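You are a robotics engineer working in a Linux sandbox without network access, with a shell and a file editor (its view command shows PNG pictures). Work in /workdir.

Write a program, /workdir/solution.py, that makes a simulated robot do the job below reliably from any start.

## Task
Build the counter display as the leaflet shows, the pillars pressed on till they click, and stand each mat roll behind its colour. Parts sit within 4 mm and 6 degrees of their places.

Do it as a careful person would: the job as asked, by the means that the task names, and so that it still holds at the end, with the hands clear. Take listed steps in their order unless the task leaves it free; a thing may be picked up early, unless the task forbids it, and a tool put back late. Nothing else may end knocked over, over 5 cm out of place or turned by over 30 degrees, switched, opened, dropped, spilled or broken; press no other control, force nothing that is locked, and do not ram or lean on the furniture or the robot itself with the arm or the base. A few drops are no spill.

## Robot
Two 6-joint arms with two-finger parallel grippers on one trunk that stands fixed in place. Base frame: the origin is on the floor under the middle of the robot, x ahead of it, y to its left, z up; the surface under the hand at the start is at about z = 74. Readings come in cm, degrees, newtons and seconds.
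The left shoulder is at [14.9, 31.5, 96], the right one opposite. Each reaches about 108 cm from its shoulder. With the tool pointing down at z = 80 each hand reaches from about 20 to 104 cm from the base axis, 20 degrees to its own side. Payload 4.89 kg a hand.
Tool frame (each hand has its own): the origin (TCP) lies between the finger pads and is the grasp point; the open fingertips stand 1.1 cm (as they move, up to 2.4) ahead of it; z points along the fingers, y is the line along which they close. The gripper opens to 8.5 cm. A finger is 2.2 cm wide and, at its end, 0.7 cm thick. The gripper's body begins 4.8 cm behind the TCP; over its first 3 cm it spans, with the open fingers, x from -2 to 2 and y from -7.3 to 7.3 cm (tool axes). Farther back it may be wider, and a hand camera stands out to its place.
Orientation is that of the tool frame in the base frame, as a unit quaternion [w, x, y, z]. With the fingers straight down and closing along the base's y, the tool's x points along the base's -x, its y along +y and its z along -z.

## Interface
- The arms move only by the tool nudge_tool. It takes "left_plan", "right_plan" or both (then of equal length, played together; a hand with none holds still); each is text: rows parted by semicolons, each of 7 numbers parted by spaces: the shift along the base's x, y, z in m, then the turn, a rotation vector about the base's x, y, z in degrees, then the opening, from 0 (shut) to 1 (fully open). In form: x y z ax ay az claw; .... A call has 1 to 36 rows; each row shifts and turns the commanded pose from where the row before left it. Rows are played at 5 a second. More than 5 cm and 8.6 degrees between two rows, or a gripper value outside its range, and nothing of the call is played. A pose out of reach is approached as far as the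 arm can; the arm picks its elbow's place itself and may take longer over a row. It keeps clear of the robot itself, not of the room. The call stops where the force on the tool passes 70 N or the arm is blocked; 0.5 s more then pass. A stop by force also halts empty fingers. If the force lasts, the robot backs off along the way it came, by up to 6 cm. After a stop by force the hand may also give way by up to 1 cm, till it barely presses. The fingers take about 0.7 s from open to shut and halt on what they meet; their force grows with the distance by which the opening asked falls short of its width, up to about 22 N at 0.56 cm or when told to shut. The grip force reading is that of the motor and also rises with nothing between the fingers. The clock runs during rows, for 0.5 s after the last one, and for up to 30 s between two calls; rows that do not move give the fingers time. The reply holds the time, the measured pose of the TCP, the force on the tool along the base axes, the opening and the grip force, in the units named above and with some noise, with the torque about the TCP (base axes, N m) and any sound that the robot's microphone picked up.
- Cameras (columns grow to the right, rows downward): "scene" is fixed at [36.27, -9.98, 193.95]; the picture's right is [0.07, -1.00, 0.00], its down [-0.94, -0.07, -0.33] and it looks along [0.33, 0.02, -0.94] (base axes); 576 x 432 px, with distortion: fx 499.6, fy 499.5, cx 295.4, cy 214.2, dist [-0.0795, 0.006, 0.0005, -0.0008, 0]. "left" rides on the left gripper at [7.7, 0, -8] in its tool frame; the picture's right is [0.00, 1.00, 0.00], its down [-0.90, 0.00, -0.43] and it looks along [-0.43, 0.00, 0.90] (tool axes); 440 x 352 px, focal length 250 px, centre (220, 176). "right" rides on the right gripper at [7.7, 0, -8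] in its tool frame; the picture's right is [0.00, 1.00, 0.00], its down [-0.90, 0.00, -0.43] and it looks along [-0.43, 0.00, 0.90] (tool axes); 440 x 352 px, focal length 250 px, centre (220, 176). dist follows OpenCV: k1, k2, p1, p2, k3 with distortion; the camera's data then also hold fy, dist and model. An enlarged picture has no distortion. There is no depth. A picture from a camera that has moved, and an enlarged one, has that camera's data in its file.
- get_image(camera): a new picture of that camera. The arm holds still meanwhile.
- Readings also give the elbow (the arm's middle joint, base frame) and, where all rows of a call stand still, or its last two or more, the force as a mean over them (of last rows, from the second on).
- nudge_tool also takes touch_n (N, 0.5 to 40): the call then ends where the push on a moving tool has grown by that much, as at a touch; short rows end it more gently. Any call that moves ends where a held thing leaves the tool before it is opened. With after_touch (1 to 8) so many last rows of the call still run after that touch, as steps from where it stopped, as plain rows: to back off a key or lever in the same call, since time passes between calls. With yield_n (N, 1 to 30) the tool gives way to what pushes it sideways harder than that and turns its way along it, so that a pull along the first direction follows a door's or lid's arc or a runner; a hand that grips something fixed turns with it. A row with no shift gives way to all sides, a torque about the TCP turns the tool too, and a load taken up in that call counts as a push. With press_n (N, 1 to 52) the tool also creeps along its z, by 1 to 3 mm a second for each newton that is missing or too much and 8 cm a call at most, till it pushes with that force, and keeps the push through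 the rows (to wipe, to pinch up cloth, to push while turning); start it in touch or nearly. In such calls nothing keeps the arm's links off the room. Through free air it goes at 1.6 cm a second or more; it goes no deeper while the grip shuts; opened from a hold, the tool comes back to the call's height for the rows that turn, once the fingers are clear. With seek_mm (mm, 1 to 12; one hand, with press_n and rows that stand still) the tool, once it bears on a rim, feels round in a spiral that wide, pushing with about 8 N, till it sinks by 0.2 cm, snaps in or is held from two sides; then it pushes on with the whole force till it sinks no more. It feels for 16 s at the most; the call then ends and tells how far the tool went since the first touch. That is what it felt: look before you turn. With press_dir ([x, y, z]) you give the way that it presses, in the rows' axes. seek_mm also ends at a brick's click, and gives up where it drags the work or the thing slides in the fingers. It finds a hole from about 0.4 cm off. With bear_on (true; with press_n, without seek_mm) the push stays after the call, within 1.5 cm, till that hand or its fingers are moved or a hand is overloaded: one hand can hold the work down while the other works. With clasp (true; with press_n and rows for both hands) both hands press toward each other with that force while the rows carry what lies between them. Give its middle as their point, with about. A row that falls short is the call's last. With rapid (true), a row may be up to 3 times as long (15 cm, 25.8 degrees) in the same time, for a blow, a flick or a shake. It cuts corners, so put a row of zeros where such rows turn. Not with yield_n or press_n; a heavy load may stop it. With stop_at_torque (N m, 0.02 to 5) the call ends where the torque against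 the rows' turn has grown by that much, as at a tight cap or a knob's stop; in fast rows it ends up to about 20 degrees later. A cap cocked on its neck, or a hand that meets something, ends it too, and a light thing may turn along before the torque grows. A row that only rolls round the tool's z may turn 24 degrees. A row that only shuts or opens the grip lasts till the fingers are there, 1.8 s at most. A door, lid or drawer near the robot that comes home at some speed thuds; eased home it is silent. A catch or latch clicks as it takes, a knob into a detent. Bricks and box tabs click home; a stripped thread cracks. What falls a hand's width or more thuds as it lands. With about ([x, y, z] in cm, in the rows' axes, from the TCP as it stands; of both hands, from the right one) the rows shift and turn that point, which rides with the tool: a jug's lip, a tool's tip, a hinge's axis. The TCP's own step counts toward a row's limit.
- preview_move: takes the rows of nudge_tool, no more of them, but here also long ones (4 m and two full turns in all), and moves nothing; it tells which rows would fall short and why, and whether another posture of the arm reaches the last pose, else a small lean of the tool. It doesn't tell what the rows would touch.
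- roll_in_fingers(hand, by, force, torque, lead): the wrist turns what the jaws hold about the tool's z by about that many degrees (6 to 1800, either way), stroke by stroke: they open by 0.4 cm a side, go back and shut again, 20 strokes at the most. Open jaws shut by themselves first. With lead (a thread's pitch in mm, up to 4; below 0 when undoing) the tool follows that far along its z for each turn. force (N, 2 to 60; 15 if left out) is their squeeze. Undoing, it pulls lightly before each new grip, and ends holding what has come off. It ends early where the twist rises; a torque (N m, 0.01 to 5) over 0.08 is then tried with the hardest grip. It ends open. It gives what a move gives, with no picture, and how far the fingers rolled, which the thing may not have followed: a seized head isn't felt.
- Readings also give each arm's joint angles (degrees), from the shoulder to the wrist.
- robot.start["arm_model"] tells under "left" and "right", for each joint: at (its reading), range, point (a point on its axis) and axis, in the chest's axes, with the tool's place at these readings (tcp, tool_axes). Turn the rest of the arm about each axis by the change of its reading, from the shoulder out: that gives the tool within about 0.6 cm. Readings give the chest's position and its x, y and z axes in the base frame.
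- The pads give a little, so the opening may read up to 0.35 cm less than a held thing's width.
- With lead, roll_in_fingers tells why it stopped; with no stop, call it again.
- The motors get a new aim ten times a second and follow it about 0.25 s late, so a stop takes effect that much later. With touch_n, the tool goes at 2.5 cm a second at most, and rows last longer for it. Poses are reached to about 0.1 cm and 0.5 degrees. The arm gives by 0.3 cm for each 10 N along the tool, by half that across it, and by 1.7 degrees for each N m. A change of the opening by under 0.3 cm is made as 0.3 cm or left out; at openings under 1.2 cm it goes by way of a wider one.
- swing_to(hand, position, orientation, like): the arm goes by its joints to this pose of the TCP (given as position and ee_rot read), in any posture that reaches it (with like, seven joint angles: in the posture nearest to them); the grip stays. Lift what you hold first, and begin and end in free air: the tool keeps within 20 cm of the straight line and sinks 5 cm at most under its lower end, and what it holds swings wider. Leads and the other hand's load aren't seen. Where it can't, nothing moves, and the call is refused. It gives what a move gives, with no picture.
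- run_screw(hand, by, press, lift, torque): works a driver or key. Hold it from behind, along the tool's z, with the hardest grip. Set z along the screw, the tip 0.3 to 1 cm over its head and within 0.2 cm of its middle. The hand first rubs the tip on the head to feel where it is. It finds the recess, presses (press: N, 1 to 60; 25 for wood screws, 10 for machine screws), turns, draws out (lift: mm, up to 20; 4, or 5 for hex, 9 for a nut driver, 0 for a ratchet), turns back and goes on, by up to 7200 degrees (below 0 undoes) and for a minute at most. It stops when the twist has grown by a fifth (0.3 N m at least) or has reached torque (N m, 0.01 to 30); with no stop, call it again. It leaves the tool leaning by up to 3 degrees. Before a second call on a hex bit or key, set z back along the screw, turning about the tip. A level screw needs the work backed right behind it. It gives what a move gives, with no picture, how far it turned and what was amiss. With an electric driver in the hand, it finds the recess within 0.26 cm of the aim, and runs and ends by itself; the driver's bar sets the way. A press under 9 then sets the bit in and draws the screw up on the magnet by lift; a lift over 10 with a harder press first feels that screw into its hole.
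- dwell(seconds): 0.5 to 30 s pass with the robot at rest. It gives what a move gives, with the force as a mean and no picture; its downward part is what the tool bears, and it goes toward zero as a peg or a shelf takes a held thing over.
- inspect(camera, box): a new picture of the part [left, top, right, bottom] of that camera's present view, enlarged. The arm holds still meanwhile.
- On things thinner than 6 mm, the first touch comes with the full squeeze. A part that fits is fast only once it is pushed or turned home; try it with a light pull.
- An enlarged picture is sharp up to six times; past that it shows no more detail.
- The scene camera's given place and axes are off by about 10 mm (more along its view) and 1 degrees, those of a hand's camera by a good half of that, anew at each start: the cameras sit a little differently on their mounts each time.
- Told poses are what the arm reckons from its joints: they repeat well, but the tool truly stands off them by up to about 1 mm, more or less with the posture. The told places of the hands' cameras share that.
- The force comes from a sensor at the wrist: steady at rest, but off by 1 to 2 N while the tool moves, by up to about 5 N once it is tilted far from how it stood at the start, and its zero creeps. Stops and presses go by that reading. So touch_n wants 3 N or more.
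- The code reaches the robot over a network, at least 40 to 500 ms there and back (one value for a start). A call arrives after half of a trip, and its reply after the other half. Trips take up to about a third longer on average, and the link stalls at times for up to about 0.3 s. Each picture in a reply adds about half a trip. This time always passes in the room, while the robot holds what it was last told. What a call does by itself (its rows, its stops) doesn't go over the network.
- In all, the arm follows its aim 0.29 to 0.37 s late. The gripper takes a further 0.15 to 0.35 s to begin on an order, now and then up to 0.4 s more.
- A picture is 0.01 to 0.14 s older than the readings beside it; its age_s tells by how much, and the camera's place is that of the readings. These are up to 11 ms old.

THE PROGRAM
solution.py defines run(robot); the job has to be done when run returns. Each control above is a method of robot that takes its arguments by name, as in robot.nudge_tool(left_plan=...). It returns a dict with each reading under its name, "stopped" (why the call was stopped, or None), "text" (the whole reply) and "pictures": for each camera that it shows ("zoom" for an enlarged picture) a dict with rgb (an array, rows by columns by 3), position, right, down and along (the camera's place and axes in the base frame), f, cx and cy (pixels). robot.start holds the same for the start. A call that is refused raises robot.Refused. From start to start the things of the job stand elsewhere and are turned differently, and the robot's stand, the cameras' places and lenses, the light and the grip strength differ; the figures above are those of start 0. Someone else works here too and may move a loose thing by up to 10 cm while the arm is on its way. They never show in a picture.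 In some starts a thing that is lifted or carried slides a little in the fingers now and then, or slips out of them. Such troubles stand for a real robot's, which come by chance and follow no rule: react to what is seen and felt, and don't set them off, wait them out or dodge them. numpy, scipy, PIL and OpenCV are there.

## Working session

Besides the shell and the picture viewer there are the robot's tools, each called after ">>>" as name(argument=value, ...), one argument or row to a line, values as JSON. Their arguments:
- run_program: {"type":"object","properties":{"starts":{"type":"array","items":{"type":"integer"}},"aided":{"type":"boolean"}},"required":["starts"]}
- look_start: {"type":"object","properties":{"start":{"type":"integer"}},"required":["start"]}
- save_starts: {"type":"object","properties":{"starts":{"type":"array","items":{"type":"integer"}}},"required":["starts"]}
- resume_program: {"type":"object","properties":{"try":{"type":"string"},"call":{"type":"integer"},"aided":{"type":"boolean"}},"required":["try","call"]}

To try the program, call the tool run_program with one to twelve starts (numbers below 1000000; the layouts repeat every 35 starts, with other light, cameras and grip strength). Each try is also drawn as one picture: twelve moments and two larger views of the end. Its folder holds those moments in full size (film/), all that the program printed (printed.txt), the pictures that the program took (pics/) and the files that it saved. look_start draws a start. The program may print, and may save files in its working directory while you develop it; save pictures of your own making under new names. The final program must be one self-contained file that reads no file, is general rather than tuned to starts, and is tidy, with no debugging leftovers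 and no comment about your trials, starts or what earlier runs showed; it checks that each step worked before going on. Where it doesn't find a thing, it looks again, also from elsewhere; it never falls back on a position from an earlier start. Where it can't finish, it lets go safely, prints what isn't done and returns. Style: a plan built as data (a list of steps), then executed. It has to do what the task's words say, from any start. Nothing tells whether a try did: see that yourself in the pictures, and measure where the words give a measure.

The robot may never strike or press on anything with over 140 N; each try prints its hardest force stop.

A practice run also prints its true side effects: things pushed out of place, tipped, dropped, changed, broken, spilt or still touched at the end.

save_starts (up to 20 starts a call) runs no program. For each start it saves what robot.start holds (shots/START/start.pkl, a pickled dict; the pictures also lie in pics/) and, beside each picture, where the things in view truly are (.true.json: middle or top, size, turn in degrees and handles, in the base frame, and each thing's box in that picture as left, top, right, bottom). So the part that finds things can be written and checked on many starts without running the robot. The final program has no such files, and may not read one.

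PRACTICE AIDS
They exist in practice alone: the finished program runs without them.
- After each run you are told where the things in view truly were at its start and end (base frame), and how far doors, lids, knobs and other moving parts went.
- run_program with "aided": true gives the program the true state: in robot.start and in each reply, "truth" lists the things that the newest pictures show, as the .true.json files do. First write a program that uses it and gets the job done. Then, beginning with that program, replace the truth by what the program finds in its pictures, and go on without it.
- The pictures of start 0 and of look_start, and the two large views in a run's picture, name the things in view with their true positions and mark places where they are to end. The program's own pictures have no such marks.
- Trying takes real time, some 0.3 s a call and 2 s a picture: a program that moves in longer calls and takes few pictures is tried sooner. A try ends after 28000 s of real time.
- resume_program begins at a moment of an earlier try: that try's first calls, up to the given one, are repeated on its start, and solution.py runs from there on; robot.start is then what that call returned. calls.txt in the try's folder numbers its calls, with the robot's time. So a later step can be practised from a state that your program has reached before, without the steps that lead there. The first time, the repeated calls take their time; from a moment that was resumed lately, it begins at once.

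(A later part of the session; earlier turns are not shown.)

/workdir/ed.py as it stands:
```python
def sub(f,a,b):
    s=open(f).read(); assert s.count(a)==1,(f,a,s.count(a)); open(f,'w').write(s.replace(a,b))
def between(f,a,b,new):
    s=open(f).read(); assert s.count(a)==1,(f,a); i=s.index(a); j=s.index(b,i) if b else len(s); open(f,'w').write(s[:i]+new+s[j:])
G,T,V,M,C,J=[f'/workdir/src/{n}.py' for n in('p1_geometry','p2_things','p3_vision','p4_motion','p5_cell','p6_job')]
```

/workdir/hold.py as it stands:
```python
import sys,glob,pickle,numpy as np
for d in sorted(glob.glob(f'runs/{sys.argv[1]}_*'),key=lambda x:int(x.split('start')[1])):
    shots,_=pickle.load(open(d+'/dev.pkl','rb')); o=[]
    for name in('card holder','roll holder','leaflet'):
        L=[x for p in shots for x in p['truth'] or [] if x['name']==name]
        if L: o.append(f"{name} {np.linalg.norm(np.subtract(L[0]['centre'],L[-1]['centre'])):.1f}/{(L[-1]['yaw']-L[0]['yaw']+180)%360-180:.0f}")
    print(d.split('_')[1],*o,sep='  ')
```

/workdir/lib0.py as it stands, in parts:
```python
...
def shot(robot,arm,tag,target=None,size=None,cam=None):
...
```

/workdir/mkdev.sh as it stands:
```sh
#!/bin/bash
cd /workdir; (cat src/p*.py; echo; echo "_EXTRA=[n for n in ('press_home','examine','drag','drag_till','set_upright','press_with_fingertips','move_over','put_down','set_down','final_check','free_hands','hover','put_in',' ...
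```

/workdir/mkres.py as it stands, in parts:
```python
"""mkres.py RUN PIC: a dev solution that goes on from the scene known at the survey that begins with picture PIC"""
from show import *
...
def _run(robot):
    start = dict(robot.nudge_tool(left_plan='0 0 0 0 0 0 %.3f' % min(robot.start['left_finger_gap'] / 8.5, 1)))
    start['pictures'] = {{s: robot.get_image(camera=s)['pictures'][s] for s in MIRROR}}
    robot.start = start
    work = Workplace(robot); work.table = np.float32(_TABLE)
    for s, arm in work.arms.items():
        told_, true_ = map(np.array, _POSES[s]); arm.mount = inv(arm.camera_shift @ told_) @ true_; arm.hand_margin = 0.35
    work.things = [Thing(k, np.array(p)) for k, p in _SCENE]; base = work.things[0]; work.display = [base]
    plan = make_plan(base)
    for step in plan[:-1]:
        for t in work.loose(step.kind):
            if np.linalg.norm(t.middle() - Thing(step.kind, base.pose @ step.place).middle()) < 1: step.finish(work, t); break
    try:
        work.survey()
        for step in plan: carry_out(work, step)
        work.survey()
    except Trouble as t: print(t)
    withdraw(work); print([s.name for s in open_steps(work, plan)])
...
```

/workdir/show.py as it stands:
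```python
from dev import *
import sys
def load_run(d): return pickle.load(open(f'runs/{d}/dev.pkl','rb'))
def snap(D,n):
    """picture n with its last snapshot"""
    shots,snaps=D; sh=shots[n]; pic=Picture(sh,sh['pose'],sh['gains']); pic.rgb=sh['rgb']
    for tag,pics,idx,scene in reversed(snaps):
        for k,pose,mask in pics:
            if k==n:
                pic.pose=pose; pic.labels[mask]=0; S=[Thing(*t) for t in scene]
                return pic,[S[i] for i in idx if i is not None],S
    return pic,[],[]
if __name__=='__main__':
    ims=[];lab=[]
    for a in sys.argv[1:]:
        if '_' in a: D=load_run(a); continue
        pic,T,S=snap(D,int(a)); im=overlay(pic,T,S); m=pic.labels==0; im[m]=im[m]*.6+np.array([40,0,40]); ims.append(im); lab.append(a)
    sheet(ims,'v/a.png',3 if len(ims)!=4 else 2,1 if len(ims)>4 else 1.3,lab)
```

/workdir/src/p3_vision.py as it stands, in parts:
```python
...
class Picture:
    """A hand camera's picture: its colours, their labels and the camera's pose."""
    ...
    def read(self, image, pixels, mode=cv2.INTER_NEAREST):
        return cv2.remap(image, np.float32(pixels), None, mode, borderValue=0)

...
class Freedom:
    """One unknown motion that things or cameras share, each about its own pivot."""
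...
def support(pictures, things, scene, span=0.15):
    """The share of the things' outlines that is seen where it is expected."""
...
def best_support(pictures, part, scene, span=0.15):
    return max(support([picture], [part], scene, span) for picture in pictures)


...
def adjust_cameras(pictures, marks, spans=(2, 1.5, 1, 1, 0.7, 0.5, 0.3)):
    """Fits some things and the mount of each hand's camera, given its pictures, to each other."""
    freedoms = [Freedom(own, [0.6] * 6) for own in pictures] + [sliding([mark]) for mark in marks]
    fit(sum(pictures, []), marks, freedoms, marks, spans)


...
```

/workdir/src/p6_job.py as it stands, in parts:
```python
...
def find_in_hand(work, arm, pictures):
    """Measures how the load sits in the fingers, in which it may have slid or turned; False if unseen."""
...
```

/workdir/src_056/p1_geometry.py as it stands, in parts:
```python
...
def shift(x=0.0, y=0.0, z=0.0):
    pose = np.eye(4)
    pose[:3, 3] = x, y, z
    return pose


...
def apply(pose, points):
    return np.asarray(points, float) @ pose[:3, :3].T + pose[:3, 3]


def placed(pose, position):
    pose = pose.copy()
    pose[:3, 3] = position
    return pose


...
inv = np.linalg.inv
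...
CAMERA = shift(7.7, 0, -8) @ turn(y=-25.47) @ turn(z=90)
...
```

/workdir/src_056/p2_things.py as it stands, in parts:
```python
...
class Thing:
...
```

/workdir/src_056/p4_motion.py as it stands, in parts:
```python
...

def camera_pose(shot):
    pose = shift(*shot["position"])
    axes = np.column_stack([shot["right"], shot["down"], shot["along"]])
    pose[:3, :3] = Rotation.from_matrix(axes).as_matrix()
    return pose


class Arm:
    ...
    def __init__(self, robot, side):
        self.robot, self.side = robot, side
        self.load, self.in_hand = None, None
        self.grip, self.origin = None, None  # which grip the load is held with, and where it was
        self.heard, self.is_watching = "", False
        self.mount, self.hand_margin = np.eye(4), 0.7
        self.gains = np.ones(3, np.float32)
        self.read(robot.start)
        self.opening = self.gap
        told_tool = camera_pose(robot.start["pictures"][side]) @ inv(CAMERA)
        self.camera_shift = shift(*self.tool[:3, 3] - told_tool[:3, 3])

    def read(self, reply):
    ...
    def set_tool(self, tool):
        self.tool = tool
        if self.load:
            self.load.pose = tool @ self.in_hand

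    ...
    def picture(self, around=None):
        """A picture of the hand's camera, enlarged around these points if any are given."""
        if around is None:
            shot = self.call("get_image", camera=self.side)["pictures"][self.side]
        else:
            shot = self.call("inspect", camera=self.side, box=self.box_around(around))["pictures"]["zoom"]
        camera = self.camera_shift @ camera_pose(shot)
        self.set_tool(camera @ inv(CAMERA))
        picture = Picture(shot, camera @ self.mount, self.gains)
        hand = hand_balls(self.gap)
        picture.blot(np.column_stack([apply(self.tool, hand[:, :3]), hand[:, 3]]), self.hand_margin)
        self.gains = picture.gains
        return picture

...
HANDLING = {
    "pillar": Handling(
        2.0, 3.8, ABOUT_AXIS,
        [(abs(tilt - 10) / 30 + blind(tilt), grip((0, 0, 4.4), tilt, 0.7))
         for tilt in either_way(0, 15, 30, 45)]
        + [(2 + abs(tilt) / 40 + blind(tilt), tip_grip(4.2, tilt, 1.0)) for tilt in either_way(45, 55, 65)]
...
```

View /workdir/v/a.png

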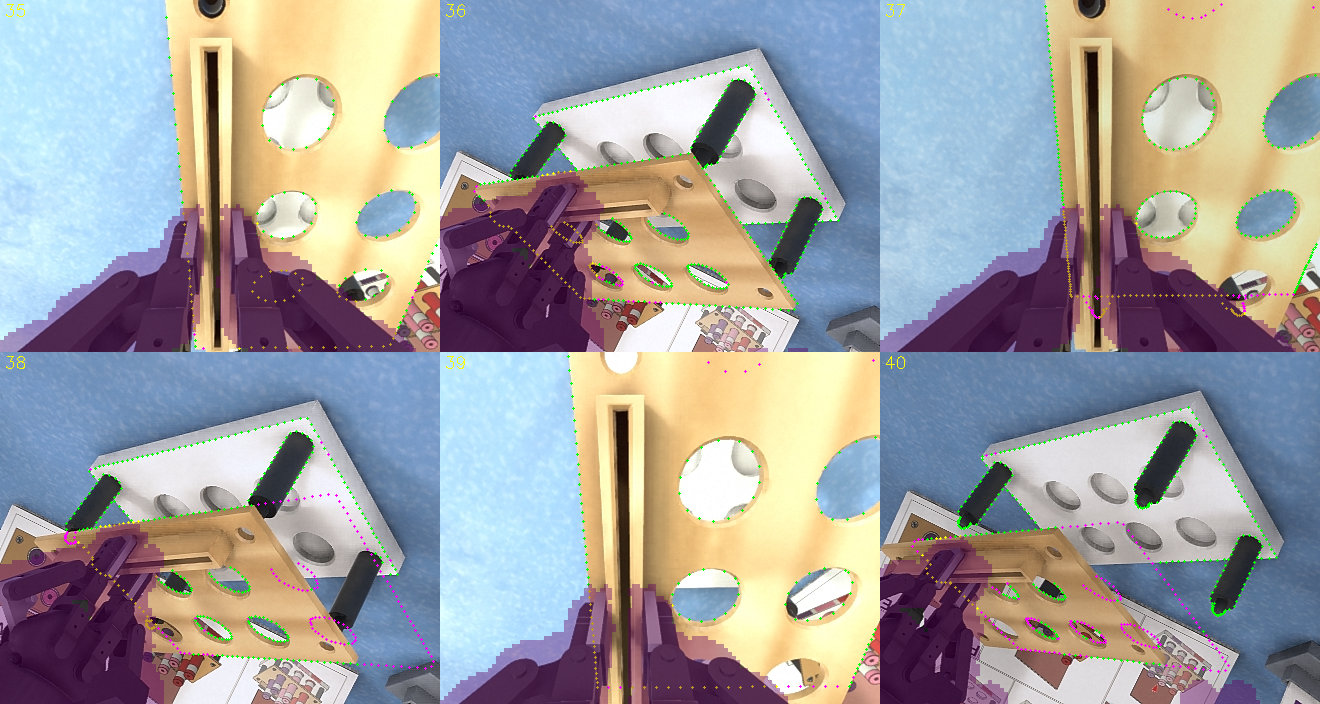

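```bash
cd /workdir && python3 - <<'EOF'
from ed import *
sub(M,'''def camera_pose(shot):
    pose = shift(*shot["position"])
    axes = np.column_stack([shot["right"], shot["down"], shot["along"]])
    pose[:3, :3] = Rotation.from_matrix(axes).as_matrix()
    return pose
''','''def camera_axes(shot):
    pose, axes = np.eye(4), np.column_stack([shot["right"], shot["down"], shot["along"]])
    pose[:3, :3] = Rotation.from_matrix(axes).as_matrix()
    return pose
''')
sub(M,'''        told_tool = camera_pose(robot.start["pictures"][side]) @ inv(CAMERA)
        self.camera_shift = shift(*self.tool[:3, 3] - told_tool[:3, 3])
''','')
sub(M,'''        camera = self.camera_shift @ camera_pose(shot)
        self.set_tool(camera @ inv(CAMERA))
        picture = Picture(shot, camera @ self.mount, self.gains)
''','''        # The camera's axes are told more finely than the hand's, but its place is less sure.
        self.set_tool(placed(camera_axes(shot) @ inv(CAMERA), self.tool[:3, 3]))
        picture = Picture(shot, self.tool @ CAMERA @ self.mount, self.gains)
''')
sub(V,'''Freedom(own, [0.6] * 6)''','''Freedom(own, [0.6, 0.6, 1.0] + [0.6] * 3)''')
open('dev.py','a').write('''
def camera_pose(shot): return placed(camera_axes(shot), shot["position"])
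''')
s=open('mkres.py').read()
s=s.replace("arm.mount = inv(arm.camera_shift @ told_) @ true_","arm.mount = inv(told_) @ true_")
open('mkres.py','w').write(s)
EOF
grep -n "best_support" src/*.py
cat > tdeck.py <<'EOF'
from show import *
import re,os,types
def fake(D,sn):
    tag,pics,idx,scene=sn
    S=[Thing(*t) for t in scene]; part=S[idx[0]]; P=[]
    for k,pose,mask in pics:
        sh=D[0][k]; p=Picture(sh,sh['pose'].copy(),sh['gains']); p.labels[mask]=0; P.append(p)
    tool=camera_pose(D[0][pics[0][0]])@inv(CAMERA)
    arm=types.SimpleNamespace(load=part,tool=tool,hold=lambda p:None)
    arm.grip=int(np.argmin([np.abs(inv(part.pose@g)@tool-np.eye(4)).sum() for c,g in HANDLING['deck'].grips]))
    work=types.SimpleNamespace(all_but=lambda *e:[t for t in S if t not in e])
    tr=[t for k,_,_ in pics for t in D[0][k]['truth'] or [] if t['name']=='hole deck']
    return work,arm,P,part,(np.array(tr[0]['centre']) if tr else None)
if __name__=='__main__':
  for d in sorted(glob.glob(sys.argv[1])):
    D=load_run(d[5:])
    sns=[s for s in D[1] if s[0]=='sight' and s[3][s[2][0]][0]=='deck' and len(s[1])==2]
    for sn in sns[:1]+sns[-1:]:
        out=[]
        for dx in (0,5.8,-5.8):
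            work,arm,P,part,c=fake(D,sn)
            if c is None: continue
            part.pose=placed(part.pose,part.pose[:3,3]+c-apply(part.pose,[0,0,1.3]))@shift(dx)
            r=find_in_hand(work,arm,P)
            out.append(f"{int(r)} {np.linalg.norm(apply(part.pose,[0,0,1.3])-c):.2f}")
        print(d[5:],sn[1][0][0],*out,sep=' | ',flush=True)
EOF
time python3 tdeck.py 'runs/057_start1[78]*' > td_old.txt; cat td_old.txt
```

```text
src/p3_vision.py:328:def best_support(pictures, part, scene, span=0.15):
src/p6_job.py:346:        return best_support(pictures, guess, others, 0.12) - doubt, guess
src/p6_job.py:502:    if best_support(pictures, part, work.things) < 0.35:
057_start174 | 25 | 1 0.10 | 1 0.10 | 1 5.86
057_start174 | 29 | 1 0.06 | 1 0.06 | 1 5.81
057_start175 | 26 | 1 0.09 | 1 5.80 | 1 0.09
057_start175 | 30 | 1 0.06 | 1 5.79 | 1 0.06
057_start176 | 28 | 1 0.06 | 1 0.06 | 1 5.73
057_start176 | 32 | 1 0.14 | 1 0.14 | 1 5.82
057_start177 | 24 | 1 0.05 | 1 5.83 | 1 0.04
057_start177 | 26 | 1 0.05 | 1 5.81 | 1 0.05
057_start178 | 24 | 1 0.05 | 1 0.05 | 1 5.84
057_start178 | 26 | 1 0.06 | 1 0.06 | 1 5.84
057_start179 | 26 | 1 0.02 | 1 5.81 | 1 0.01
057_start179 | 30 | 1 0.04 | 1 5.81 | 1 0.04
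057_start180 | 27 | 1 0.19 | 1 5.95 | 1 0.20
057_start180 | 87 | 1 0.39 | 1 0.39 | 1 5.77
057_start181 | 24 | 1 0.09 | 1 5.79 | 1 0.09
057_start181 | 28 | 1 0.07 | 1 5.78 | 1 0.07
057_start182 | 31 | 1 0.62 | 1 0.52 | 1 0.53
057_start182 | 229 | 1 0.16 | 1 0.16 | 1 5.81
057_start183 | 32 | 1 0.09 | 1 5.89 | 1 0.09
057_start183 | 34 | 1 0.11 | 1 5.89 | 1 0.11
057_start184 | 28 | 1 0.08 | 1 0.08 | 1 5.79
057_start184 | 32 | 1 0.15 | 1 0.15 | 1 5.85
real	2m7.278s
user	2m6.647s
sys	0m0.359s
```

```bash
cd /workdir && python3 - <<'EOF'
from ed import *
sub(J,'''        return best_support(pictures, guess, others, 0.12) - doubt, guess
''','''        if part.kind == "deck":  # to its own hand it looks alike a hole further on, so both must agree
            return support(pictures, [guess], others) - doubt, guess
        return best_support(pictures, guess, others, 0.12) - doubt, guess
''')
EOF
(python3 tdeck.py 'runs/057_start1[78]*' > td_new.txt &  python3 tdeck.py 'runs/056_start*' > td_new2.txt; wait); cat td_new.txt td_new2.txt
```

```text
057_start174 | 25 | 1 0.10 | 1 0.10 | 1 0.10
057_start174 | 29 | 1 0.06 | 1 0.06 | 1 0.06
057_start175 | 26 | 1 0.09 | 1 0.09 | 1 0.09
057_start175 | 30 | 1 0.06 | 1 0.06 | 1 0.06
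057_start176 | 28 | 1 0.06 | 1 0.06 | 1 0.06
057_start176 | 32 | 1 0.14 | 1 0.14 | 1 0.15
057_start177 | 24 | 1 0.05 | 1 0.04 | 1 0.04
057_start177 | 26 | 1 0.05 | 1 0.05 | 1 0.05
057_start178 | 24 | 1 0.05 | 1 0.05 | 1 0.05
057_start178 | 26 | 1 0.06 | 1 0.06 | 1 0.06
057_start179 | 26 | 1 0.02 | 1 0.01 | 1 0.01
057_start179 | 30 | 1 0.04 | 1 0.04 | 1 0.04
057_start180 | 27 | 1 0.19 | 1 0.20 | 1 0.20
057_start180 | 87 | 1 0.39 | 1 0.39 | 1 0.39
057_start181 | 24 | 1 0.09 | 1 5.79 | 1 0.09
057_start181 | 28 | 1 0.07 | 1 0.07 | 1 0.07
057_start182 | 31 | 1 0.62 | 1 0.52 | 1 6.12
057_start182 | 229 | 1 0.16 | 1 0.16 | 1 0.16
057_start183 | 32 | 1 0.09 | 1 0.09 | 1 0.09
057_start183 | 34 | 1 0.11 | 1 0.11 | 1 0.11
057_start184 | 28 | 1 0.08 | 1 0.08 | 1 0.08
057_start184 | 32 | 1 0.15 | 1 0.15 | 1 0.15
056_start162 | 25 | 1 0.08 | 1 0.08 | 1 0.08
056_start162 | 27 | 1 0.14 | 1 0.15 | 1 0.15
056_start163 | 26 | 1 0.10 | 1 0.10 | 1 5.77
056_start163 | 28 | 1 0.04 | 1 0.04 | 1 5.77
056_start164 | 26 | 1 0.07 | 1 0.07 | 1 0.07
056_start164 | 30 | 1 0.08 | 1 0.08 | 1 0.08
056_start165 | 29 | 1 0.01 | 1 0.01 | 1 0.01
056_start165 | 33 | 1 0.09 | 1 0.09 | 1 0.09
056_start166 | 28 | 1 0.13 | 1 5.80 | 1 0.13
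056_start166 | 32 | 1 0.17 | 1 5.84 | 1 0.17
056_start167 | 23 | 1 0.16 | 1 0.16 | 1 0.16
056_start167 | 25 | 1 0.12 | 1 0.12 | 1 0.12
056_start168 | 35 | 1 0.14 | 1 0.14 | 1 5.84
056_start168 | 53 | 1 0.09 | 1 0.09 | 1 0.09
056_start170 | 29 | 1 0.11 | 1 0.12 | 1 0.12
056_start170 | 35 | 1 0.10 | 1 0.10 | 1 0.11
056_start171 | 32 | 1 0.03 | 1 0.03 | 1 0.03
056_start171 | 36 | 1 0.12 | 1 0.12 | 1 5.86
056_start172 | 25 | 1 0.12 | 1 0.13 | 1 0.13
056_start172 | 29 | 1 0.16 | 1 0.16 | 1 0.16
056_start173 | 40 | 1 0.08 | 1 0.08 | 1 0.08
056_start173 | 42 | 1 0.13 | 1 0.14 | 1 0.14
```

```bash
cd /workdir && ./mkdev.sh && echo ok
```

```text
ok
```

>>> run_program(
  starts=[180,182,185,186,187,188,189,190,191,192,193,194],
  aided=true,
)

```text
start 180: the program ran to its end; ended at 717 s after 264 calls; force stops 0; side effects: none; picture: runs/060_start180/film.png
truly, at the start (base frame, cm): display base middle [82.7, 4.9, 75.5], turned 132.0 degrees; mat roll middle [81.0, 37.3, 82.1], turned 71.0 degrees; mat roll middle [76.4, 30.6, 82.1], turned 121.0 degrees; header card middle [99.1, 34.1, 83.1], turned -110.0 degrees; mat roll middle [74.3, 42.0, 82.1], turned -79.0 degrees; mat roll middle [82.1, 31.6, 82.1], turned 171.0 degrees; hole deck middle [79.1, -31.3, 75.3], turned -82.0 degrees; mat roll middle [80.0, 43.0, 82.1], turned -29.0 degrees; mat roll middle [75.3, 36.3, 82.1], turned 21.0 degrees; pillar middle [63.4, -3.7, 75.0], turned -150.0 degrees; pillar middle [68.3, -14.4, 77.5], turned -74.0 degrees; pillar middle [64.2, -22.7, 75.0], turned -171.0 degrees; pillar middle [61.9, -16.4, 77.5], turned -110.0 degrees; roll holder middle [78.2, 36.8, 75.6], turned -79.0 degrees
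truly, at the end (base frame, cm): display base middle [82.6, 4.9, 75.5], turned 132.0 degrees; mat roll middle [85.4, -0.4, 82.7], turned -172.0 degrees; mat roll middle [89.7, 3.4, 82.7], turned 43.0 degrees; header card middle [78.7, 1.2, 90.1], turned 132.0 degrees; mat roll middle [81.5, 3.8, 82.7], turned -52.0 degrees; mat roll middle [85.8, 7.7, 82.7], turned 152.0 degrees; hole deck middle [82.7, 4.9, 83.3], turned 132.0 degrees; mat roll middle [81.9, 12.0, 82.7], turned -63.0 degrees; mat roll middle [77.6, 8.0, 82.7], turned 18.0 degrees; pillar middle [85.4, -6.6, 79.6], turned 161.0 degrees; pillar middle [79.9, 16.4, 79.6], turned -62.0 degrees; pillar middle [71.4, 8.8, 79.6], turned 162.0 degrees; pillar middle [93.9, 1.0, 79.6], turned -98.0 degrees
The display is built.

start 182: the program ran to its end; ended at 610 s after 257 calls; force stops 0; side effects: none; picture: runs/060_start182/film.png
truly, at the start (base frame, cm): display base middle [84.8, -2.2, 75.5], turned -9.0 degrees; mat roll middle [76.2, 25.1, 82.1], turned 55.0 degrees; mat roll middle [69.9, 19.9, 82.1], turned 105.0 degrees; header card middle [91.3, 23.5, 83.1], turned -123.0 degrees; mat roll middle [71.0, 31.4, 82.1], turned -95.0 degrees; mat roll middle [75.7, 19.4, 82.1], turned 155.0 degrees; hole deck middle [87.3, -34.3, 75.3], turned -81.0 degrees; mat roll middle [76.7, 30.9, 82.1], turned -45.0 degrees; mat roll middle [70.4, 25.6, 82.1], turned 5.0 degrees; pillar middle [71.9, -14.8, 77.5], turned -72.0 degrees; pillar middle [71.2, -24.9, 75.0], turned 103.0 degrees; pillar middle [66.7, -29.6, 77.5], turned -90.0 degrees; pillar middle [72.4, -32.6, 77.5], turned -102.0 degrees; roll holder middle [73.3, 25.4, 75.6], turned -95.0 degrees; card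 holder middle [91.3, 23.5, 75.7], turned -123.0 degrees
truly, at the end (base frame, cm): display base middle [84.6, -2.2, 75.5], turned -9.0 degrees; mat roll middle [78.2, -5.4, 82.7], turned 31.0 degrees; mat roll middle [79.2, 0.3, 82.7], turned 63.0 degrees; header card middle [85.6, 3.5, 90.1], turned 171.0 degrees; mat roll middle [83.9, -6.4, 82.7], turned -119.0 degrees; mat roll middle [84.8, -0.7, 82.7], turned -34.0 degrees; hole deck middle [84.6, -2.2, 83.3], turned -9.0 degrees; mat roll middle [90.6, -1.5, 82.7], turned 35.0 degrees; mat roll middle [89.6, -7.4, 82.7], turned -19.0 degrees; pillar middle [75.3, 5.0, 79.6], turned -66.0 degrees; pillar middle [73.4, -6.2, 79.6], turned -158.0 degrees; pillar middle [95.8, 1.7, 79.6], turned -70.0 degrees; pillar middle [94.0, -9.5, 79.6], turned -106.0 degrees
The display is built.

start 185: the program ran to its end; ended at 709 s after 261 calls; force stops 0; side effects: none; picture: runs/060_start185/film.png
truly, at the start (base frame, cm): display base middle [85.3, -6.1, 75.5], turned 5.0 degrees; mat roll middle [77.6, 28.5, 82.1], turned 74.0 degrees; mat roll middle [73.4, 21.5, 82.1], turned 124.0 degrees; header card middle [92.9, 32.9, 83.1], turned -119.0 degrees; mat roll middle [70.5, 32.8, 82.1], turned -76.0 degrees; mat roll middle [79.0, 22.9, 82.1], turned 174.0 degrees; hole deck middle [84.9, -34.7, 75.3], turned 62.0 degrees; mat roll middle [76.2, 34.2, 82.1], turned -26.0 degrees; mat roll middle [71.9, 27.1, 82.1], turned 24.0 degrees; pillar middle [66.7, -14.5, 75.0], turned -165.0 degrees; pillar middle [61.3, -19.5, 77.5], turned -73.0 degrees; pillar middle [67.9, -26.1, 75.0], turned 134.0 degrees; pillar middle [61.6, -28.4, 77.5], turned -84.0 degrees; roll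 holder middle [74.8, 27.8, 75.6], turned -76.0 degrees
truly, at the end (base frame, cm): display base middle [85.2, -6.2, 75.5], turned 5.0 degrees; mat roll middle [79.7, -10.9, 82.7], turned 49.0 degrees; mat roll middle [79.3, -5.0, 82.7], turned 84.0 degrees; header card middle [84.7, -0.5, 90.1], turned -175.0 degrees; mat roll middle [85.4, -10.4, 82.7], turned -101.0 degrees; mat roll middle [85.1, -4.6, 82.7], turned 164.0 degrees; hole deck middle [85.1, -6.2, 83.3], turned 5.0 degrees; mat roll middle [90.7, -4.0, 82.7], turned 53.0 degrees; mat roll middle [91.2, -9.9, 82.7], turned -31.0 degrees; pillar middle [75.3, -12.8, 79.6], turned 154.0 degrees; pillar middle [96.0, -11.1, 79.6], turned -83.0 degrees; pillar middle [74.3, -1.4, 79.6], turned -160.0 degrees; pillar middle [95.1, 0.3, 79.6], turned -65.0 degrees
The display is built.

start 186: the program ran to its end; ended at 637 s after 272 calls; force stops 0; side effects: none; picture: runs/060_start186/film.png
truly, at the start (base frame, cm): display base middle [86.7, -0.5, 75.5], turned 1.0 degrees; mat roll middle [82.2, 23.8, 82.1], turned 61.0 degrees; mat roll middle [76.6, 17.8, 82.1], turned 111.0 degrees; header card middle [102.0, 29.6, 83.1], turned -103.0 degrees; mat roll middle [76.3, 29.4, 82.1], turned -89.0 degrees; mat roll middle [82.4, 18.0, 82.1], turned 161.0 degrees; hole deck middle [94.9, -28.9, 75.3], turned 108.0 degrees; mat roll middle [82.1, 29.6, 82.1], turned -39.0 degrees; mat roll middle [76.4, 23.6, 82.1], turned 11.0 degrees; pillar middle [78.4, -15.6, 75.0], turned -178.0 degrees; pillar middle [78.5, -20.9, 77.5], turned -81.0 degrees; pillar middle [75.3, -29.5, 77.5], turned -82.0 degrees; pillar middle [76.7, -35.0, 75.0], turned -158.0 degrees
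truly, at the end (base frame, cm): display base middle [86.6, -0.5, 75.5], turned 1.0 degrees; mat roll middle [80.8, 1.1, 82.7], turned 17.0 degrees; mat roll middle [80.8, -4.7, 82.7], turned 98.0 degrees; header card middle [86.6, 5.2, 90.1], turned -179.0 degrees; mat roll middle [86.8, -4.7, 82.7], turned -118.0 degrees; mat roll middle [86.7, 1.1, 82.7], turned 72.0 degrees; hole deck middle [86.6, -0.5, 83.3], turned 1.0 degrees; mat roll middle [92.4, 1.2, 82.7], turned 52.0 degrees; mat roll middle [92.4, -4.6, 82.7], turned -18.0 degrees; pillar middle [76.2, 5.0, 79.6], turned 165.0 degrees; pillar middle [97.0, 5.3, 79.6], turned -64.0 degrees; pillar middle [97.1, -6.1, 79.6], turned -66.0 degrees; pillar middle [76.3, -6.4, 79.6], turned -165.0 degrees
The display is built.

start 187: the program ran to its end; ended at 588 s after 249 calls; force stops 0; side effects: none; picture: runs/060_start187/film.png
truly, at the start (base frame, cm): display base middle [86.7, 2.4, 75.5], turned -7.0 degrees; mat roll middle [79.8, 30.5, 82.1], turned 79.0 degrees; mat roll middle [76.2, 23.1, 82.1], turned 129.0 degrees; header card middle [97.8, 26.2, 83.1], turned -79.0 degrees; mat roll middle [72.5, 34.1, 82.1], turned -71.0 degrees; mat roll middle [81.7, 25.0, 82.1], turned 179.0 degrees; hole deck middle [93.1, -22.7, 75.3], turned 3.0 degrees; mat roll middle [78.0, 36.0, 82.1], turned -21.0 degrees; mat roll middle [74.3, 28.6, 82.1], turned 29.0 degrees; pillar middle [67.6, -10.9, 77.5], turned -108.0 degrees; pillar middle [74.2, -16.7, 75.0], turned -41.0 degrees; pillar middle [66.0, -25.1, 77.5], turned -90.0 degrees; pillar middle [76.3, -32.8, 77.5], turned -99.0 degrees; roll holder middle [77.1, 29.6, 75.6], turned -71.0 degrees
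truly, at the end (base frame, cm): display base middle [86.6, 2.4, 75.5], turned -7.0 degrees; mat roll middle [81.1, 4.9, 82.7], turned 26.0 degrees; mat roll middle [80.3, -1.0, 82.7], turned 107.0 degrees; header card middle [87.4, 8.1, 90.1], turned -7.0 degrees; mat roll middle [86.2, -1.8, 82.7], turned -94.0 degrees; mat roll middle [86.9, 3.9, 82.7], turned 66.0 degrees; hole deck middle [86.7, 2.4, 83.3], turned -7.0 degrees; mat roll middle [91.8, -2.5, 82.7], turned 76.0 degrees; mat roll middle [92.7, 3.3, 82.7], turned 21.0 degrees; pillar middle [97.7, 6.7, 79.6], turned -85.0 degrees; pillar middle [75.6, -2.0, 79.6], turned -158.0 degrees; pillar middle [77.1, 9.4, 79.6], turned -67.0 degrees; pillar middle [96.2, -4.6, 79.6], turned -91.0 degrees
The display is built.

start 188: the program ran to its end; ended at 603 s after 262 calls; force stops 0; side effects: none; picture: runs/060_start188/film.png
truly, at the start (base frame, cm): display base middle [85.5, 5.1, 75.5], turned -176.0 degrees; mat roll middle [84.8, 27.3, 82.1], turned 63.0 degrees; mat roll middle [79.3, 21.2, 82.1], turned 113.0 degrees; header card middle [96.4, 32.2, 83.1], turned -82.0 degrees; mat roll middle [78.7, 32.7, 82.1], turned -87.0 degrees; mat roll middle [85.1, 21.5, 82.1], turned 163.0 degrees; hole deck middle [89.8, -26.6, 75.3], turned -117.0 degrees; mat roll middle [84.4, 33.1, 82.1], turned -37.0 degrees; mat roll middle [79.0, 27.0, 82.1], turned 13.0 degrees; pillar middle [73.9, -8.7, 77.5], turned -78.0 degrees; pillar middle [67.6, -16.6, 77.5], turned -103.0 degrees; pillar middle [73.3, -22.1, 75.0], turned -92.0 degrees; pillar middle [66.4, -26.8, 77.5], turned -65.0 degrees; roll holder middle [81.9, 27.1, 75.6], turned -87.0 degrees; card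 holder middle [96.4, 32.2, 75.7], turned -82.0 degrees
truly, at the end (base frame, cm): display base middle [85.4, 5.1, 75.5], turned -176.0 degrees; mat roll middle [90.7, 9.8, 82.7], turned 143.0 degrees; mat roll middle [91.4, 4.1, 82.7], turned 58.0 degrees; header card middle [85.8, -0.8, 90.1], turned 4.0 degrees; mat roll middle [85.1, 9.4, 82.7], turned -82.0 degrees; mat roll middle [85.5, 3.6, 82.7], turned 153.0 degrees; hole deck middle [85.4, 5.2, 83.3], turned -176.0 degrees; mat roll middle [79.3, 9.0, 82.7], turned -78.0 degrees; mat roll middle [79.6, 3.1, 82.7], turned -13.0 degrees; pillar middle [74.6, 10.0, 79.6], turned -84.0 degrees; pillar middle [75.5, -1.3, 79.6], turned -161.0 degrees; pillar middle [96.2, 0.2, 79.6], turned -46.0 degrees
The display is built.

start 189: the program ran to its end; ended at 656 s after 259 calls; force stops 0; side effects: none; picture: runs/060_start189/film.png
truly, at the start (base frame, cm): display base middle [88.9, -9.0, 75.5], turned -18.0 degrees; mat roll middle [81.0, 21.5, 82.1], turned 81.0 degrees; mat roll middle [77.6, 14.0, 82.1], turned 131.0 degrees; header card middle [96.9, 13.7, 83.1], turned -84.0 degrees; mat roll middle [73.5, 24.9, 82.1], turned -69.0 degrees; mat roll middle [83.0, 16.1, 82.1], turned -179.0 degrees; hole deck middle [90.8, -38.5, 75.3], turned 60.0 degrees; mat roll middle [79.0, 26.9, 82.1], turned -19.0 degrees; mat roll middle [75.6, 19.5, 82.1], turned 31.0 degrees; pillar middle [69.4, -14.7, 75.0], turned -126.0 degrees; pillar middle [73.0, -32.6, 77.5], turned -122.0 degrees; pillar middle [72.4, -24.4, 77.5], turned -118.0 degrees; pillar middle [68.2, -42.8, 75.0], turned 1.0 degrees; roll holder middle [78.3, 20.5, 75.6], turned -69.0 degrees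; card holder middle [96.9, 13.7, 75.7], turned -84.0 degrees
truly, at the end (base frame, cm): display base middle [88.8, -9.0, 75.5], turned -18.0 degrees; mat roll middle [83.9, -5.7, 82.7], turned 17.0 degrees; mat roll middle [81.9, -11.2, 82.7], turned 112.0 degrees; header card middle [90.6, -3.6, 90.1], turned -18.0 degrees; mat roll middle [87.4, -13.0, 82.7], turned -87.0 degrees; mat roll middle [89.2, -7.5, 82.7], turned 148.0 degrees; hole deck middle [88.8, -9.0, 83.3], turned -18.0 degrees; mat roll middle [94.7, -9.2, 82.7], turned 39.0 degrees; mat roll middle [93.0, -14.6, 82.7], turned -33.0 degrees; pillar middle [77.1, -11.3, 79.6], turned 148.0 degrees; pillar middle [100.4, -6.8, 79.6], turned -109.0 degrees; pillar middle [96.9, -17.6, 79.6], turned -106.0 degrees; pillar middle [80.6, -0.4, 79.6], turned -152.0 degrees
The display is built.

start 190: the program ran to its end; ended at 632 s after 260 calls; force stops 0; side effects: none; picture: runs/060_start190/film.png
truly, at the start (base frame, cm): display base middle [82.6, -10.2, 75.5], turned -14.0 degrees; mat roll middle [81.5, 17.3, 82.1], turned 94.0 degrees; mat roll middle [80.0, 9.2, 82.1], turned 144.0 degrees; header card middle [98.2, 23.8, 83.1], turned -102.0 degrees; mat roll middle [73.5, 18.8, 82.1], turned -56.0 degrees; mat roll middle [84.8, 12.5, 82.1], turned -166.0 degrees; hole deck middle [88.9, -43.9, 75.3], turned 7.0 degrees; mat roll middle [78.2, 22.1, 82.1], turned -6.0 degrees; mat roll middle [76.7, 14.0, 82.1], turned 44.0 degrees; pillar middle [77.9, -26.4, 75.0], turned 29.0 degrees; pillar middle [68.0, -24.9, 77.5], turned -100.0 degrees; pillar middle [68.5, -38.0, 77.5], turned -72.0 degrees; pillar middle [84.6, -30.9, 77.5], turned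 -71.0 degrees; roll holder middle [79.1, 15.6, 75.6], turned -56.0 degrees
truly, at the end (base frame, cm): display base middle [82.6, -10.2, 75.5], turned -14.0 degrees; mat roll middle [77.5, -7.3, 82.7], turned 53.0 degrees; mat roll middle [76.0, -12.9, 82.7], turned 130.0 degrees; header card middle [84.1, -4.8, 90.1], turned 166.0 degrees; mat roll middle [81.7, -14.4, 82.7], turned -70.0 degrees; mat roll middle [82.9, -8.7, 82.7], turned -132.0 degrees; hole deck middle [82.7, -10.3, 83.3], turned -14.0 degrees; mat roll middle [88.6, -10.1, 82.7], turned 41.0 degrees; mat roll middle [87.2, -15.8, 82.7], turned 76.0 degrees; pillar middle [71.2, -13.3, 79.6], turned -163.0 degrees; pillar middle [91.4, -18.2, 79.6], turned -98.0 degrees; pillar middle [73.9, -2.2, 79.6], turned -41.0 degrees
The display is built.

start 191: the program ran to its end; ended at 733 s after 274 calls; force stops 0; side effects: none; picture: runs/060_start191/film.png
truly, at the start (base frame, cm): display base middle [79.1, 6.1, 75.5], turned -25.0 degrees; mat roll middle [78.3, 33.5, 82.1], turned 44.0 degrees; mat roll middle [71.1, 29.6, 82.1], turned 94.0 degrees; header card middle [98.6, 36.9, 83.1], turned -123.0 degrees; mat roll middle [74.4, 40.7, 82.1], turned -106.0 degrees; mat roll middle [76.6, 27.9, 82.1], turned 144.0 degrees; hole deck middle [78.6, -25.3, 75.3], turned -91.0 degrees; mat roll middle [79.9, 39.1, 82.1], turned -56.0 degrees; mat roll middle [72.7, 35.1, 82.1], turned -6.0 degrees; pillar middle [61.2, -1.8, 77.5], turned -89.0 degrees; pillar middle [66.3, -16.0, 77.5], turned -125.0 degrees; pillar middle [63.2, -22.3, 77.5], turned -76.0 degrees; pillar middle [67.4, -21.6, 77.5], turned -70.0 degrees; roll holder middle [75.5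, 34.3, 75.6], turned -106.0 degrees
truly, at the end (base frame, cm): display base middle [79.1, 6.0, 75.5], turned -25.0 degrees; mat roll middle [74.4, 10.0, 82.7], turned -26.0 degrees; mat roll middle [72.0, 4.8, 82.7], turned 69.0 degrees; header card middle [81.4, 11.3, 90.1], turned 155.0 degrees; mat roll middle [77.2, 2.3, 82.7], turned -146.0 degrees; mat roll middle [79.7, 7.6, 82.7], turned -47.0 degrees; hole deck middle [79.1, 6.1, 83.3], turned -25.0 degrees; mat roll middle [85.0, 5.1, 82.7], turned 39.0 degrees; mat roll middle [82.5, -0.2, 82.7], turned -61.0 degrees; pillar middle [90.9, 6.9, 79.6], turned -69.0 degrees; pillar middle [86.2, -3.5, 79.6], turned -119.0 degrees; pillar middle [72.0, 15.6, 79.6], turned -40.0 degrees; pillar middle [67.3, 5.2, 79.6], turned -65.0 degrees
the deck on the pillars: the deck has slipped out of the fingers
The display is built.

start 192: the program ran to its end; ended at 652 s after 265 calls; force stops 0; side effects: none; picture: runs/060_start192/film.png
truly, at the start (base frame, cm): display base middle [82.0, 0.0, 75.5], turned -90.0 degrees; mat roll middle [85.9, 28.3, 82.1], turned 78.0 degrees; mat roll middle [82.1, 21.0, 82.1], turned 128.0 degrees; header card middle [106.9, 27.5, 83.1], turned -84.0 degrees; mat roll middle [78.6, 32.1, 82.1], turned -72.0 degrees; mat roll middle [87.7, 22.8, 82.1], turned 178.0 degrees; hole deck middle [87.9, -30.6, 75.3], turned -106.0 degrees; mat roll middle [84.1, 33.8, 82.1], turned -22.0 degrees; mat roll middle [80.4, 26.5, 82.1], turned 28.0 degrees; pillar middle [69.7, -5.8, 75.0], turned 129.0 degrees; pillar middle [72.1, -16.5, 75.0], turned -152.0 degrees; pillar middle [71.9, -28.2, 75.0], turned -175.0 degrees; pillar middle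 [69.7, -34.0, 77.5], turned -81.0 degrees; roll holder middle [83.1, 27.4, 75.6], turned -72.0 degrees
truly, at the end (base frame, cm): display base middle [82.0, 0.0, 75.5], turned -90.0 degrees; mat roll middle [77.7, 5.8, 82.7], turned 33.0 degrees; mat roll middle [83.5, 5.9, 82.7], turned 83.0 degrees; header card middle [87.6, 0.0, 90.1], turned -90.0 degrees; mat roll middle [83.5, 0.0, 82.7], turned -89.0 degrees; mat roll middle [77.6, 0.0, 82.7], turned -162.0 degrees; hole deck middle [81.9, 0.0, 83.3], turned -90.0 degrees; mat roll middle [83.5, -5.8, 82.7], turned 68.0 degrees; mat roll middle [77.6, -5.7, 82.7], turned 32.0 degrees; pillar middle [76.2, 10.4, 79.6], turned -149.0 degrees; pillar middle [87.7, -10.4, 79.6], turned 151.0 degrees; pillar middle [76.3, -10.4, 79.6], turned 150.0 degrees; pillar middle [87.6, 10.4, 79.6], turned -59.0 degrees
The display is built.

start 193: the program ran to its end; ended at 678 s after 278 calls; force stops 0; side effects: none; picture: runs/060_start193/film.png
truly, at the start (base frame, cm): display base middle [87.5, -4.7, 75.5], turned 84.0 degrees; mat roll middle [83.2, 23.2, 82.1], turned 30.0 degrees; mat roll middle [75.3, 21.1, 82.1], turned 80.0 degrees; header card middle [104.0, 26.7, 83.1], turned -84.0 degrees; mat roll middle [81.1, 31.1, 82.1], turned -120.0 degrees; mat roll middle [80.3, 18.2, 82.1], turned 130.0 degrees; hole deck middle [96.2, -39.1, 75.3], turned -108.0 degrees; mat roll middle [86.1, 28.2, 82.1], turned -70.0 degrees; mat roll middle [78.2, 26.1, 82.1], turned -20.0 degrees; pillar middle [82.8, -20.6, 77.5], turned -105.0 degrees; pillar middle [72.5, -23.8, 77.5], turned -97.0 degrees; pillar middle [78.4, -32.8, 77.5], turned -83.0 degrees; pillar middle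 [73.2, -39.3, 77.5], turned -116.0 degrees
truly, at the end (base frame, cm): display base middle [87.4, -4.8, 75.5], turned 83.0 degrees; mat roll middle [85.0, -10.3, 82.7], turned -21.0 degrees; mat roll middle [90.7, -11.0, 82.7], turned 74.0 degrees; header card middle [81.4, -4.1, 90.1], turned -97.0 degrees; mat roll middle [85.7, -4.5, 82.7], turned -171.0 degrees; mat roll middle [91.4, -5.3, 82.7], turned 169.0 degrees; hole deck middle [87.3, -4.7, 83.3], turned 83.0 degrees; mat roll middle [86.3, 1.1, 82.7], turned -121.0 degrees; mat roll middle [92.1, 0.6, 82.7], turned -93.0 degrees; pillar middle [94.2, 4.9, 79.6], turned -88.0 degrees; pillar middle [82.9, 6.2, 79.6], turned -69.0 degrees; pillar middle [80.5, -14.5, 79.6], turned -77.0 degrees
The display is built.

start 194: the program ran to its end; ended at 589 s after 255 calls; force stops 0; side effects: none; picture: runs/060_start194/film.png
truly, at the start (base frame, cm): display base middle [77.9, -12.9, 75.5], turned -177.0 degrees; mat roll middle [76.1, 13.1, 82.1], turned 46.0 degrees; mat roll middle [69.1, 8.9, 82.1], turned 96.0 degrees; header card middle [94.5, 11.4, 83.1], turned -87.0 degrees; mat roll middle [71.9, 20.1, 82.1], turned -104.0 degrees; mat roll middle [74.7, 7.4, 82.1], turned 146.0 degrees; hole deck middle [83.8, -40.3, 75.3], turned -161.0 degrees; mat roll middle [77.6, 18.7, 82.1], turned -54.0 degrees; mat roll middle [70.5, 14.5, 82.1], turned -4.0 degrees; pillar middle [63.9, -26.4, 77.5], turned -97.0 degrees; pillar middle [67.0, -32.8, 77.5], turned -105.0 degrees; pillar middle [73.7, -25.2, 77.5], turned -101.0 degrees; pillar middle [66.1, -46.1, 77.5], turned -56.0 degrees
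truly, at the end (base frame, cm): display base middle [77.9, -12.9, 75.5], turned -177.0 degrees; mat roll middle [83.4, -8.3, 82.7], turned 79.0 degrees; mat roll middle [83.7, -14.1, 82.7], turned 69.0 degrees; header card middle [78.2, -18.5, 90.1], turned 4.0 degrees; mat roll middle [77.7, -8.6, 82.7], turned -87.0 degrees; mat roll middle [77.9, -14.4, 82.7], turned 132.0 degrees; hole deck middle [77.9, -12.8, 83.3], turned -177.0 degrees; mat roll middle [71.8, -8.9, 82.7], turned -81.0 degrees; mat roll middle [72.0, -14.8, 82.7], turned -17.0 degrees; pillar middle [88.6, -18.0, 79.6], turned -94.0 degrees; pillar middle [67.8, -19.1, 79.6], turned -102.0 degrees; pillar middle [67.2, -7.8, 79.6], turned -82.0 degrees
The display is built.
```

```bash
cd /workdir; cp -r src src_060; python3 sm.py 060; python3 hold.py 060
```

```text
start180 P1:L30 P2:R15 P3:L45 P4:L45 do:R-0 fr:L20 br:L20 fp:L20 bp:L20 fp:L20 bp:L20 hc:L55 717.0s  | pill0.12/0x4 deck0.10/0x1 roll0.16/0x6 card0.35/2x1 
start182 P1:R30(seek) P2:R15 P3:R15 P4:R45 do:R15 fp:R20 bp:L20 fp:L20 bp:L20 fr:L20 br:L20 hc:L20 610.0s  | pill0.12/0x4 deck0.00/0x1 roll0.16/0x6 card0.13/0x1 
start185 P1:R30(seek) P2:R15 P3:R45(seek) P4:L45 do:R0 fp:R20 bp:L30 fp:L20 bp:L20 fr:L20 br:L20 hc:L20 709.2s  | pill0.15/0x4 deck0.10/0x1 roll0.17/0x6 card0.02/0x1 
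start186 P1:L30(seek) P2:R30 P3:L45 P4:R45 do:R15 fp:R20 bp:L20 fp:L20 bp:L20 fr:R20 br:L20 hc:L55 636.9s  | pill0.14/0x4 deck0.00/0x1 roll0.13/0x6 card0.10/0x1 
start187 P1:L30 P2:R30 P3:R15 P4:R45 do:R30 fp:L20 bp:L20 fp:L20 bp:L20 fr:L20 br:L20 hc:L40 588.0s  | pill0.16/0x4 deck0.10/0x1 roll0.21/0x6 card0.11/0x1 
start188 P1:L15 P2:R30 P3:L15 P4:R45 do:R-15 br:L20 fr:L20 bp:L20 fp:L20 bp:L20 fp:L20 hc:L20 602.5s  | pill0.10/0x4 deck0.10/0x1 roll0.22/0x6 card0.21/2x1 
start189 P1:R30 P2:R15 P3:R45 P4:L45 do:R15 fp:R20 bp:L45 fp:R20 bp:R20 fr:R20 br:L20 hc:L55 656.3s  | pill0.12/0x4 deck0.00/0x1 roll0.19/0x6 card0.04/0x1 
start190 P1:R15 P2:R15 P3:R15 P4:R65 do:R0 fp:R20 bp:L30 fp:R20 bp:L20 fr:L20 br:L20 hc:L55 631.6s  | pill0.12/0x4 deck0.14/0x1 roll0.17/0x6 card0.18/0x1 
start191 P1:L15 P2:L15 P3:R15 P4:L15 do:R15x0 do:R15(slid0.6/0) fp:L20 bp:L20 fp:L20 bp:L20 fr:L20 br:L20 hc:L20 732.8s  | pill0.14/0x4 deck0.10/0x1 roll0.17/0x6 card0.17/0x1 
start192 P1:R30 P2:R45 P3:L45 P4:L45 do:R-15(slid0.6/6) bp:L20 bp:L20 fp:L20 br:L20 fp:L20 fr:L20 hc:L55(slid0.1/3) 651.8s  | pill0.11/0x4 deck0.10/0x1 roll0.22/0x6 card0.10/0x1 
start193 P1:L15 P2:R15 P3:R15 P4:R15 do:R-45R-0(moved slid0.7/0) fr:R20 fp:R30 fp:L30 br:L20 bp:L20 bp:L20 hc:L55 677.6s  | pill0.15/0x4 deck0.14/0x1 roll0.23/0x6 card0.34/2x1 
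start194 P1:R15 P2:R15 P3:R15 P4:R15 do:R-0 br:R20 fr:R20 bp:L20 fp:L20 bp:L20 fp:L20 hc:L40 589.0s  | pill0.08/0x4 deck0.10/0x1 roll0.19/0x6 card0.09/0x1 
start180  card holder 0.0/0  roll holder 0.1/0  leaflet 0.0/0
start182  card holder 0.0/1  roll holder 0.0/0  leaflet 0.0/0
start185  card holder 0.0/0  roll holder 0.0/0  leaflet 0.0/0
start186  card holder 0.1/-18  roll holder 0.0/0  leaflet 0.0/0
start187  card holder 0.0/0  roll holder 0.0/0  leaflet 0.0/0
start188  card holder 0.1/-2  roll holder 0.0/0  leaflet 0.0/0
start189  card holder 0.0/0  roll holder 0.0/0  leaflet 0.0/0
start190  card holder 0.2/-16  roll holder 0.0/0  leaflet 0.0/0
start191  card holder 0.0/0  roll holder 0.0/0  leaflet 0.0/0
start192  card holder 2.8/21  roll holder 0.0/0  leaflet 0.0/0
start193  card holder 0.3/15  roll holder 0.0/0  leaflet 0.0/0
start194  card holder 0.0/0  roll holder 0.0/0  leaflet 0.0/0
```

```bash
cd /workdir && for d in runs/0[56]*_start*; do [ -f $d/log.txt ] || continue; f=$(grep FINAL $d/log.txt | grep -o "card [0-9.]*/[0-9]*" | head -1); c=$(awk '/STEP the header/{f=1} f&&/CHECK/' $d/log.txt | grep -o "lean \[[^]]*\] sup [0-9.]*\|tilt .*" | tr '\n' ' '); echo "${d#runs/} $f | $c"; done | grep -v "/0 | lean[^l]*tilt [0-9.]*/0 $" | grep lean
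```

```text
050_start68 card 0.28/2 | lean [.03 -1.31] sup 0.61 tilt 0.0/2 
053_start96 card 0.29/2 | lean [.48 3.03] sup 0.57 tilt 0.0/2 lean [.57 3.61] sup 0.26 tilt 0.0/3 lean [-.24 -1.14] sup 0.84 tilt 0.0/2 
056_start173 card 0.10/0 | lean [0 2.61] sup 0.64 tilt 0.0/2 lean [-.02 .12] sup 0.86 tilt 0.0/0 
057_start181 card 0.09/0 | lean [-.44 2.09] sup 0.39 tilt 0.0/2 lean [-.06 -.10] sup 0.68 tilt 0.0/0 
057_start182 card 0.25/0 | lean [.48 3.15] sup 0.26 tilt 0.0/3 lean [-.07 -.20] sup 0.72 tilt 0.0/0 
057_start184 card 0.28/2 | lean [.15 1.74] sup 0.48 tilt 0.0/2 
060_start180 card 0.35/2 | lean [1.44 1.24] sup 0.49 tilt 0.0/2 
060_start188 card 0.21/2 | lean [.17 -1.64] sup 0.64 tilt 0.0/2 
060_start190 card 0.18/0 | lean [.63 2.69] sup 0.32 tilt 0.0/2 lean [.02 .23] sup 0.79 tilt 0.0/0 
060_start193 card 0.34/2 | lean [-1.84 .12] sup 0.18 tilt 0.0/2 
```

```bash
cd /workdir && for d in runs/0[56]*_start*; do [ -f $d/log.txt ] || continue; awk '/STEP the header/{f=1} f&&/CHECK/' $d/log.txt | grep "lean" | sed -E 's/.*lean \[([^]]*)\].*tilt [0-9.]*\/([0-9]+).*/\1 \2/'; done | python3 -c "
import sys,numpy as np,collections
D=collections.defaultdict(list)
for l in sys.stdin:
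    try: a,b,t=l.split(); D[t].append(round(float(np.hypot(float(a),float(b))),1))
    except Exception: pass
for t in sorted(D): print(t,sorted(D[t]))
"
```

```text
0 [0.1, 0.1, 0.1, 0.1, 0.1, 0.1, 0.1, 0.1, 0.1, 0.1, 0.1, 0.1, 0.1, 0.1, 0.1, 0.1, 0.1, 0.2, 0.2, 0.2, 0.2, 0.2, 0.2, 0.2, 0.2, 0.2, 0.2, 0.2, 0.3, 0.3, 0.3, 0.3, 0.3, 0.3, 0.4, 0.4, 0.5, 0.5, 0.5, 0.7, 0.7, 0.8, 1.1, 1.3, 1.4, 1.4]
2 [1.2, 1.3, 1.6, 1.7, 1.8, 1.9, 2.1, 2.6, 2.8, 3.1]
3 [3.2, 3.7]
```

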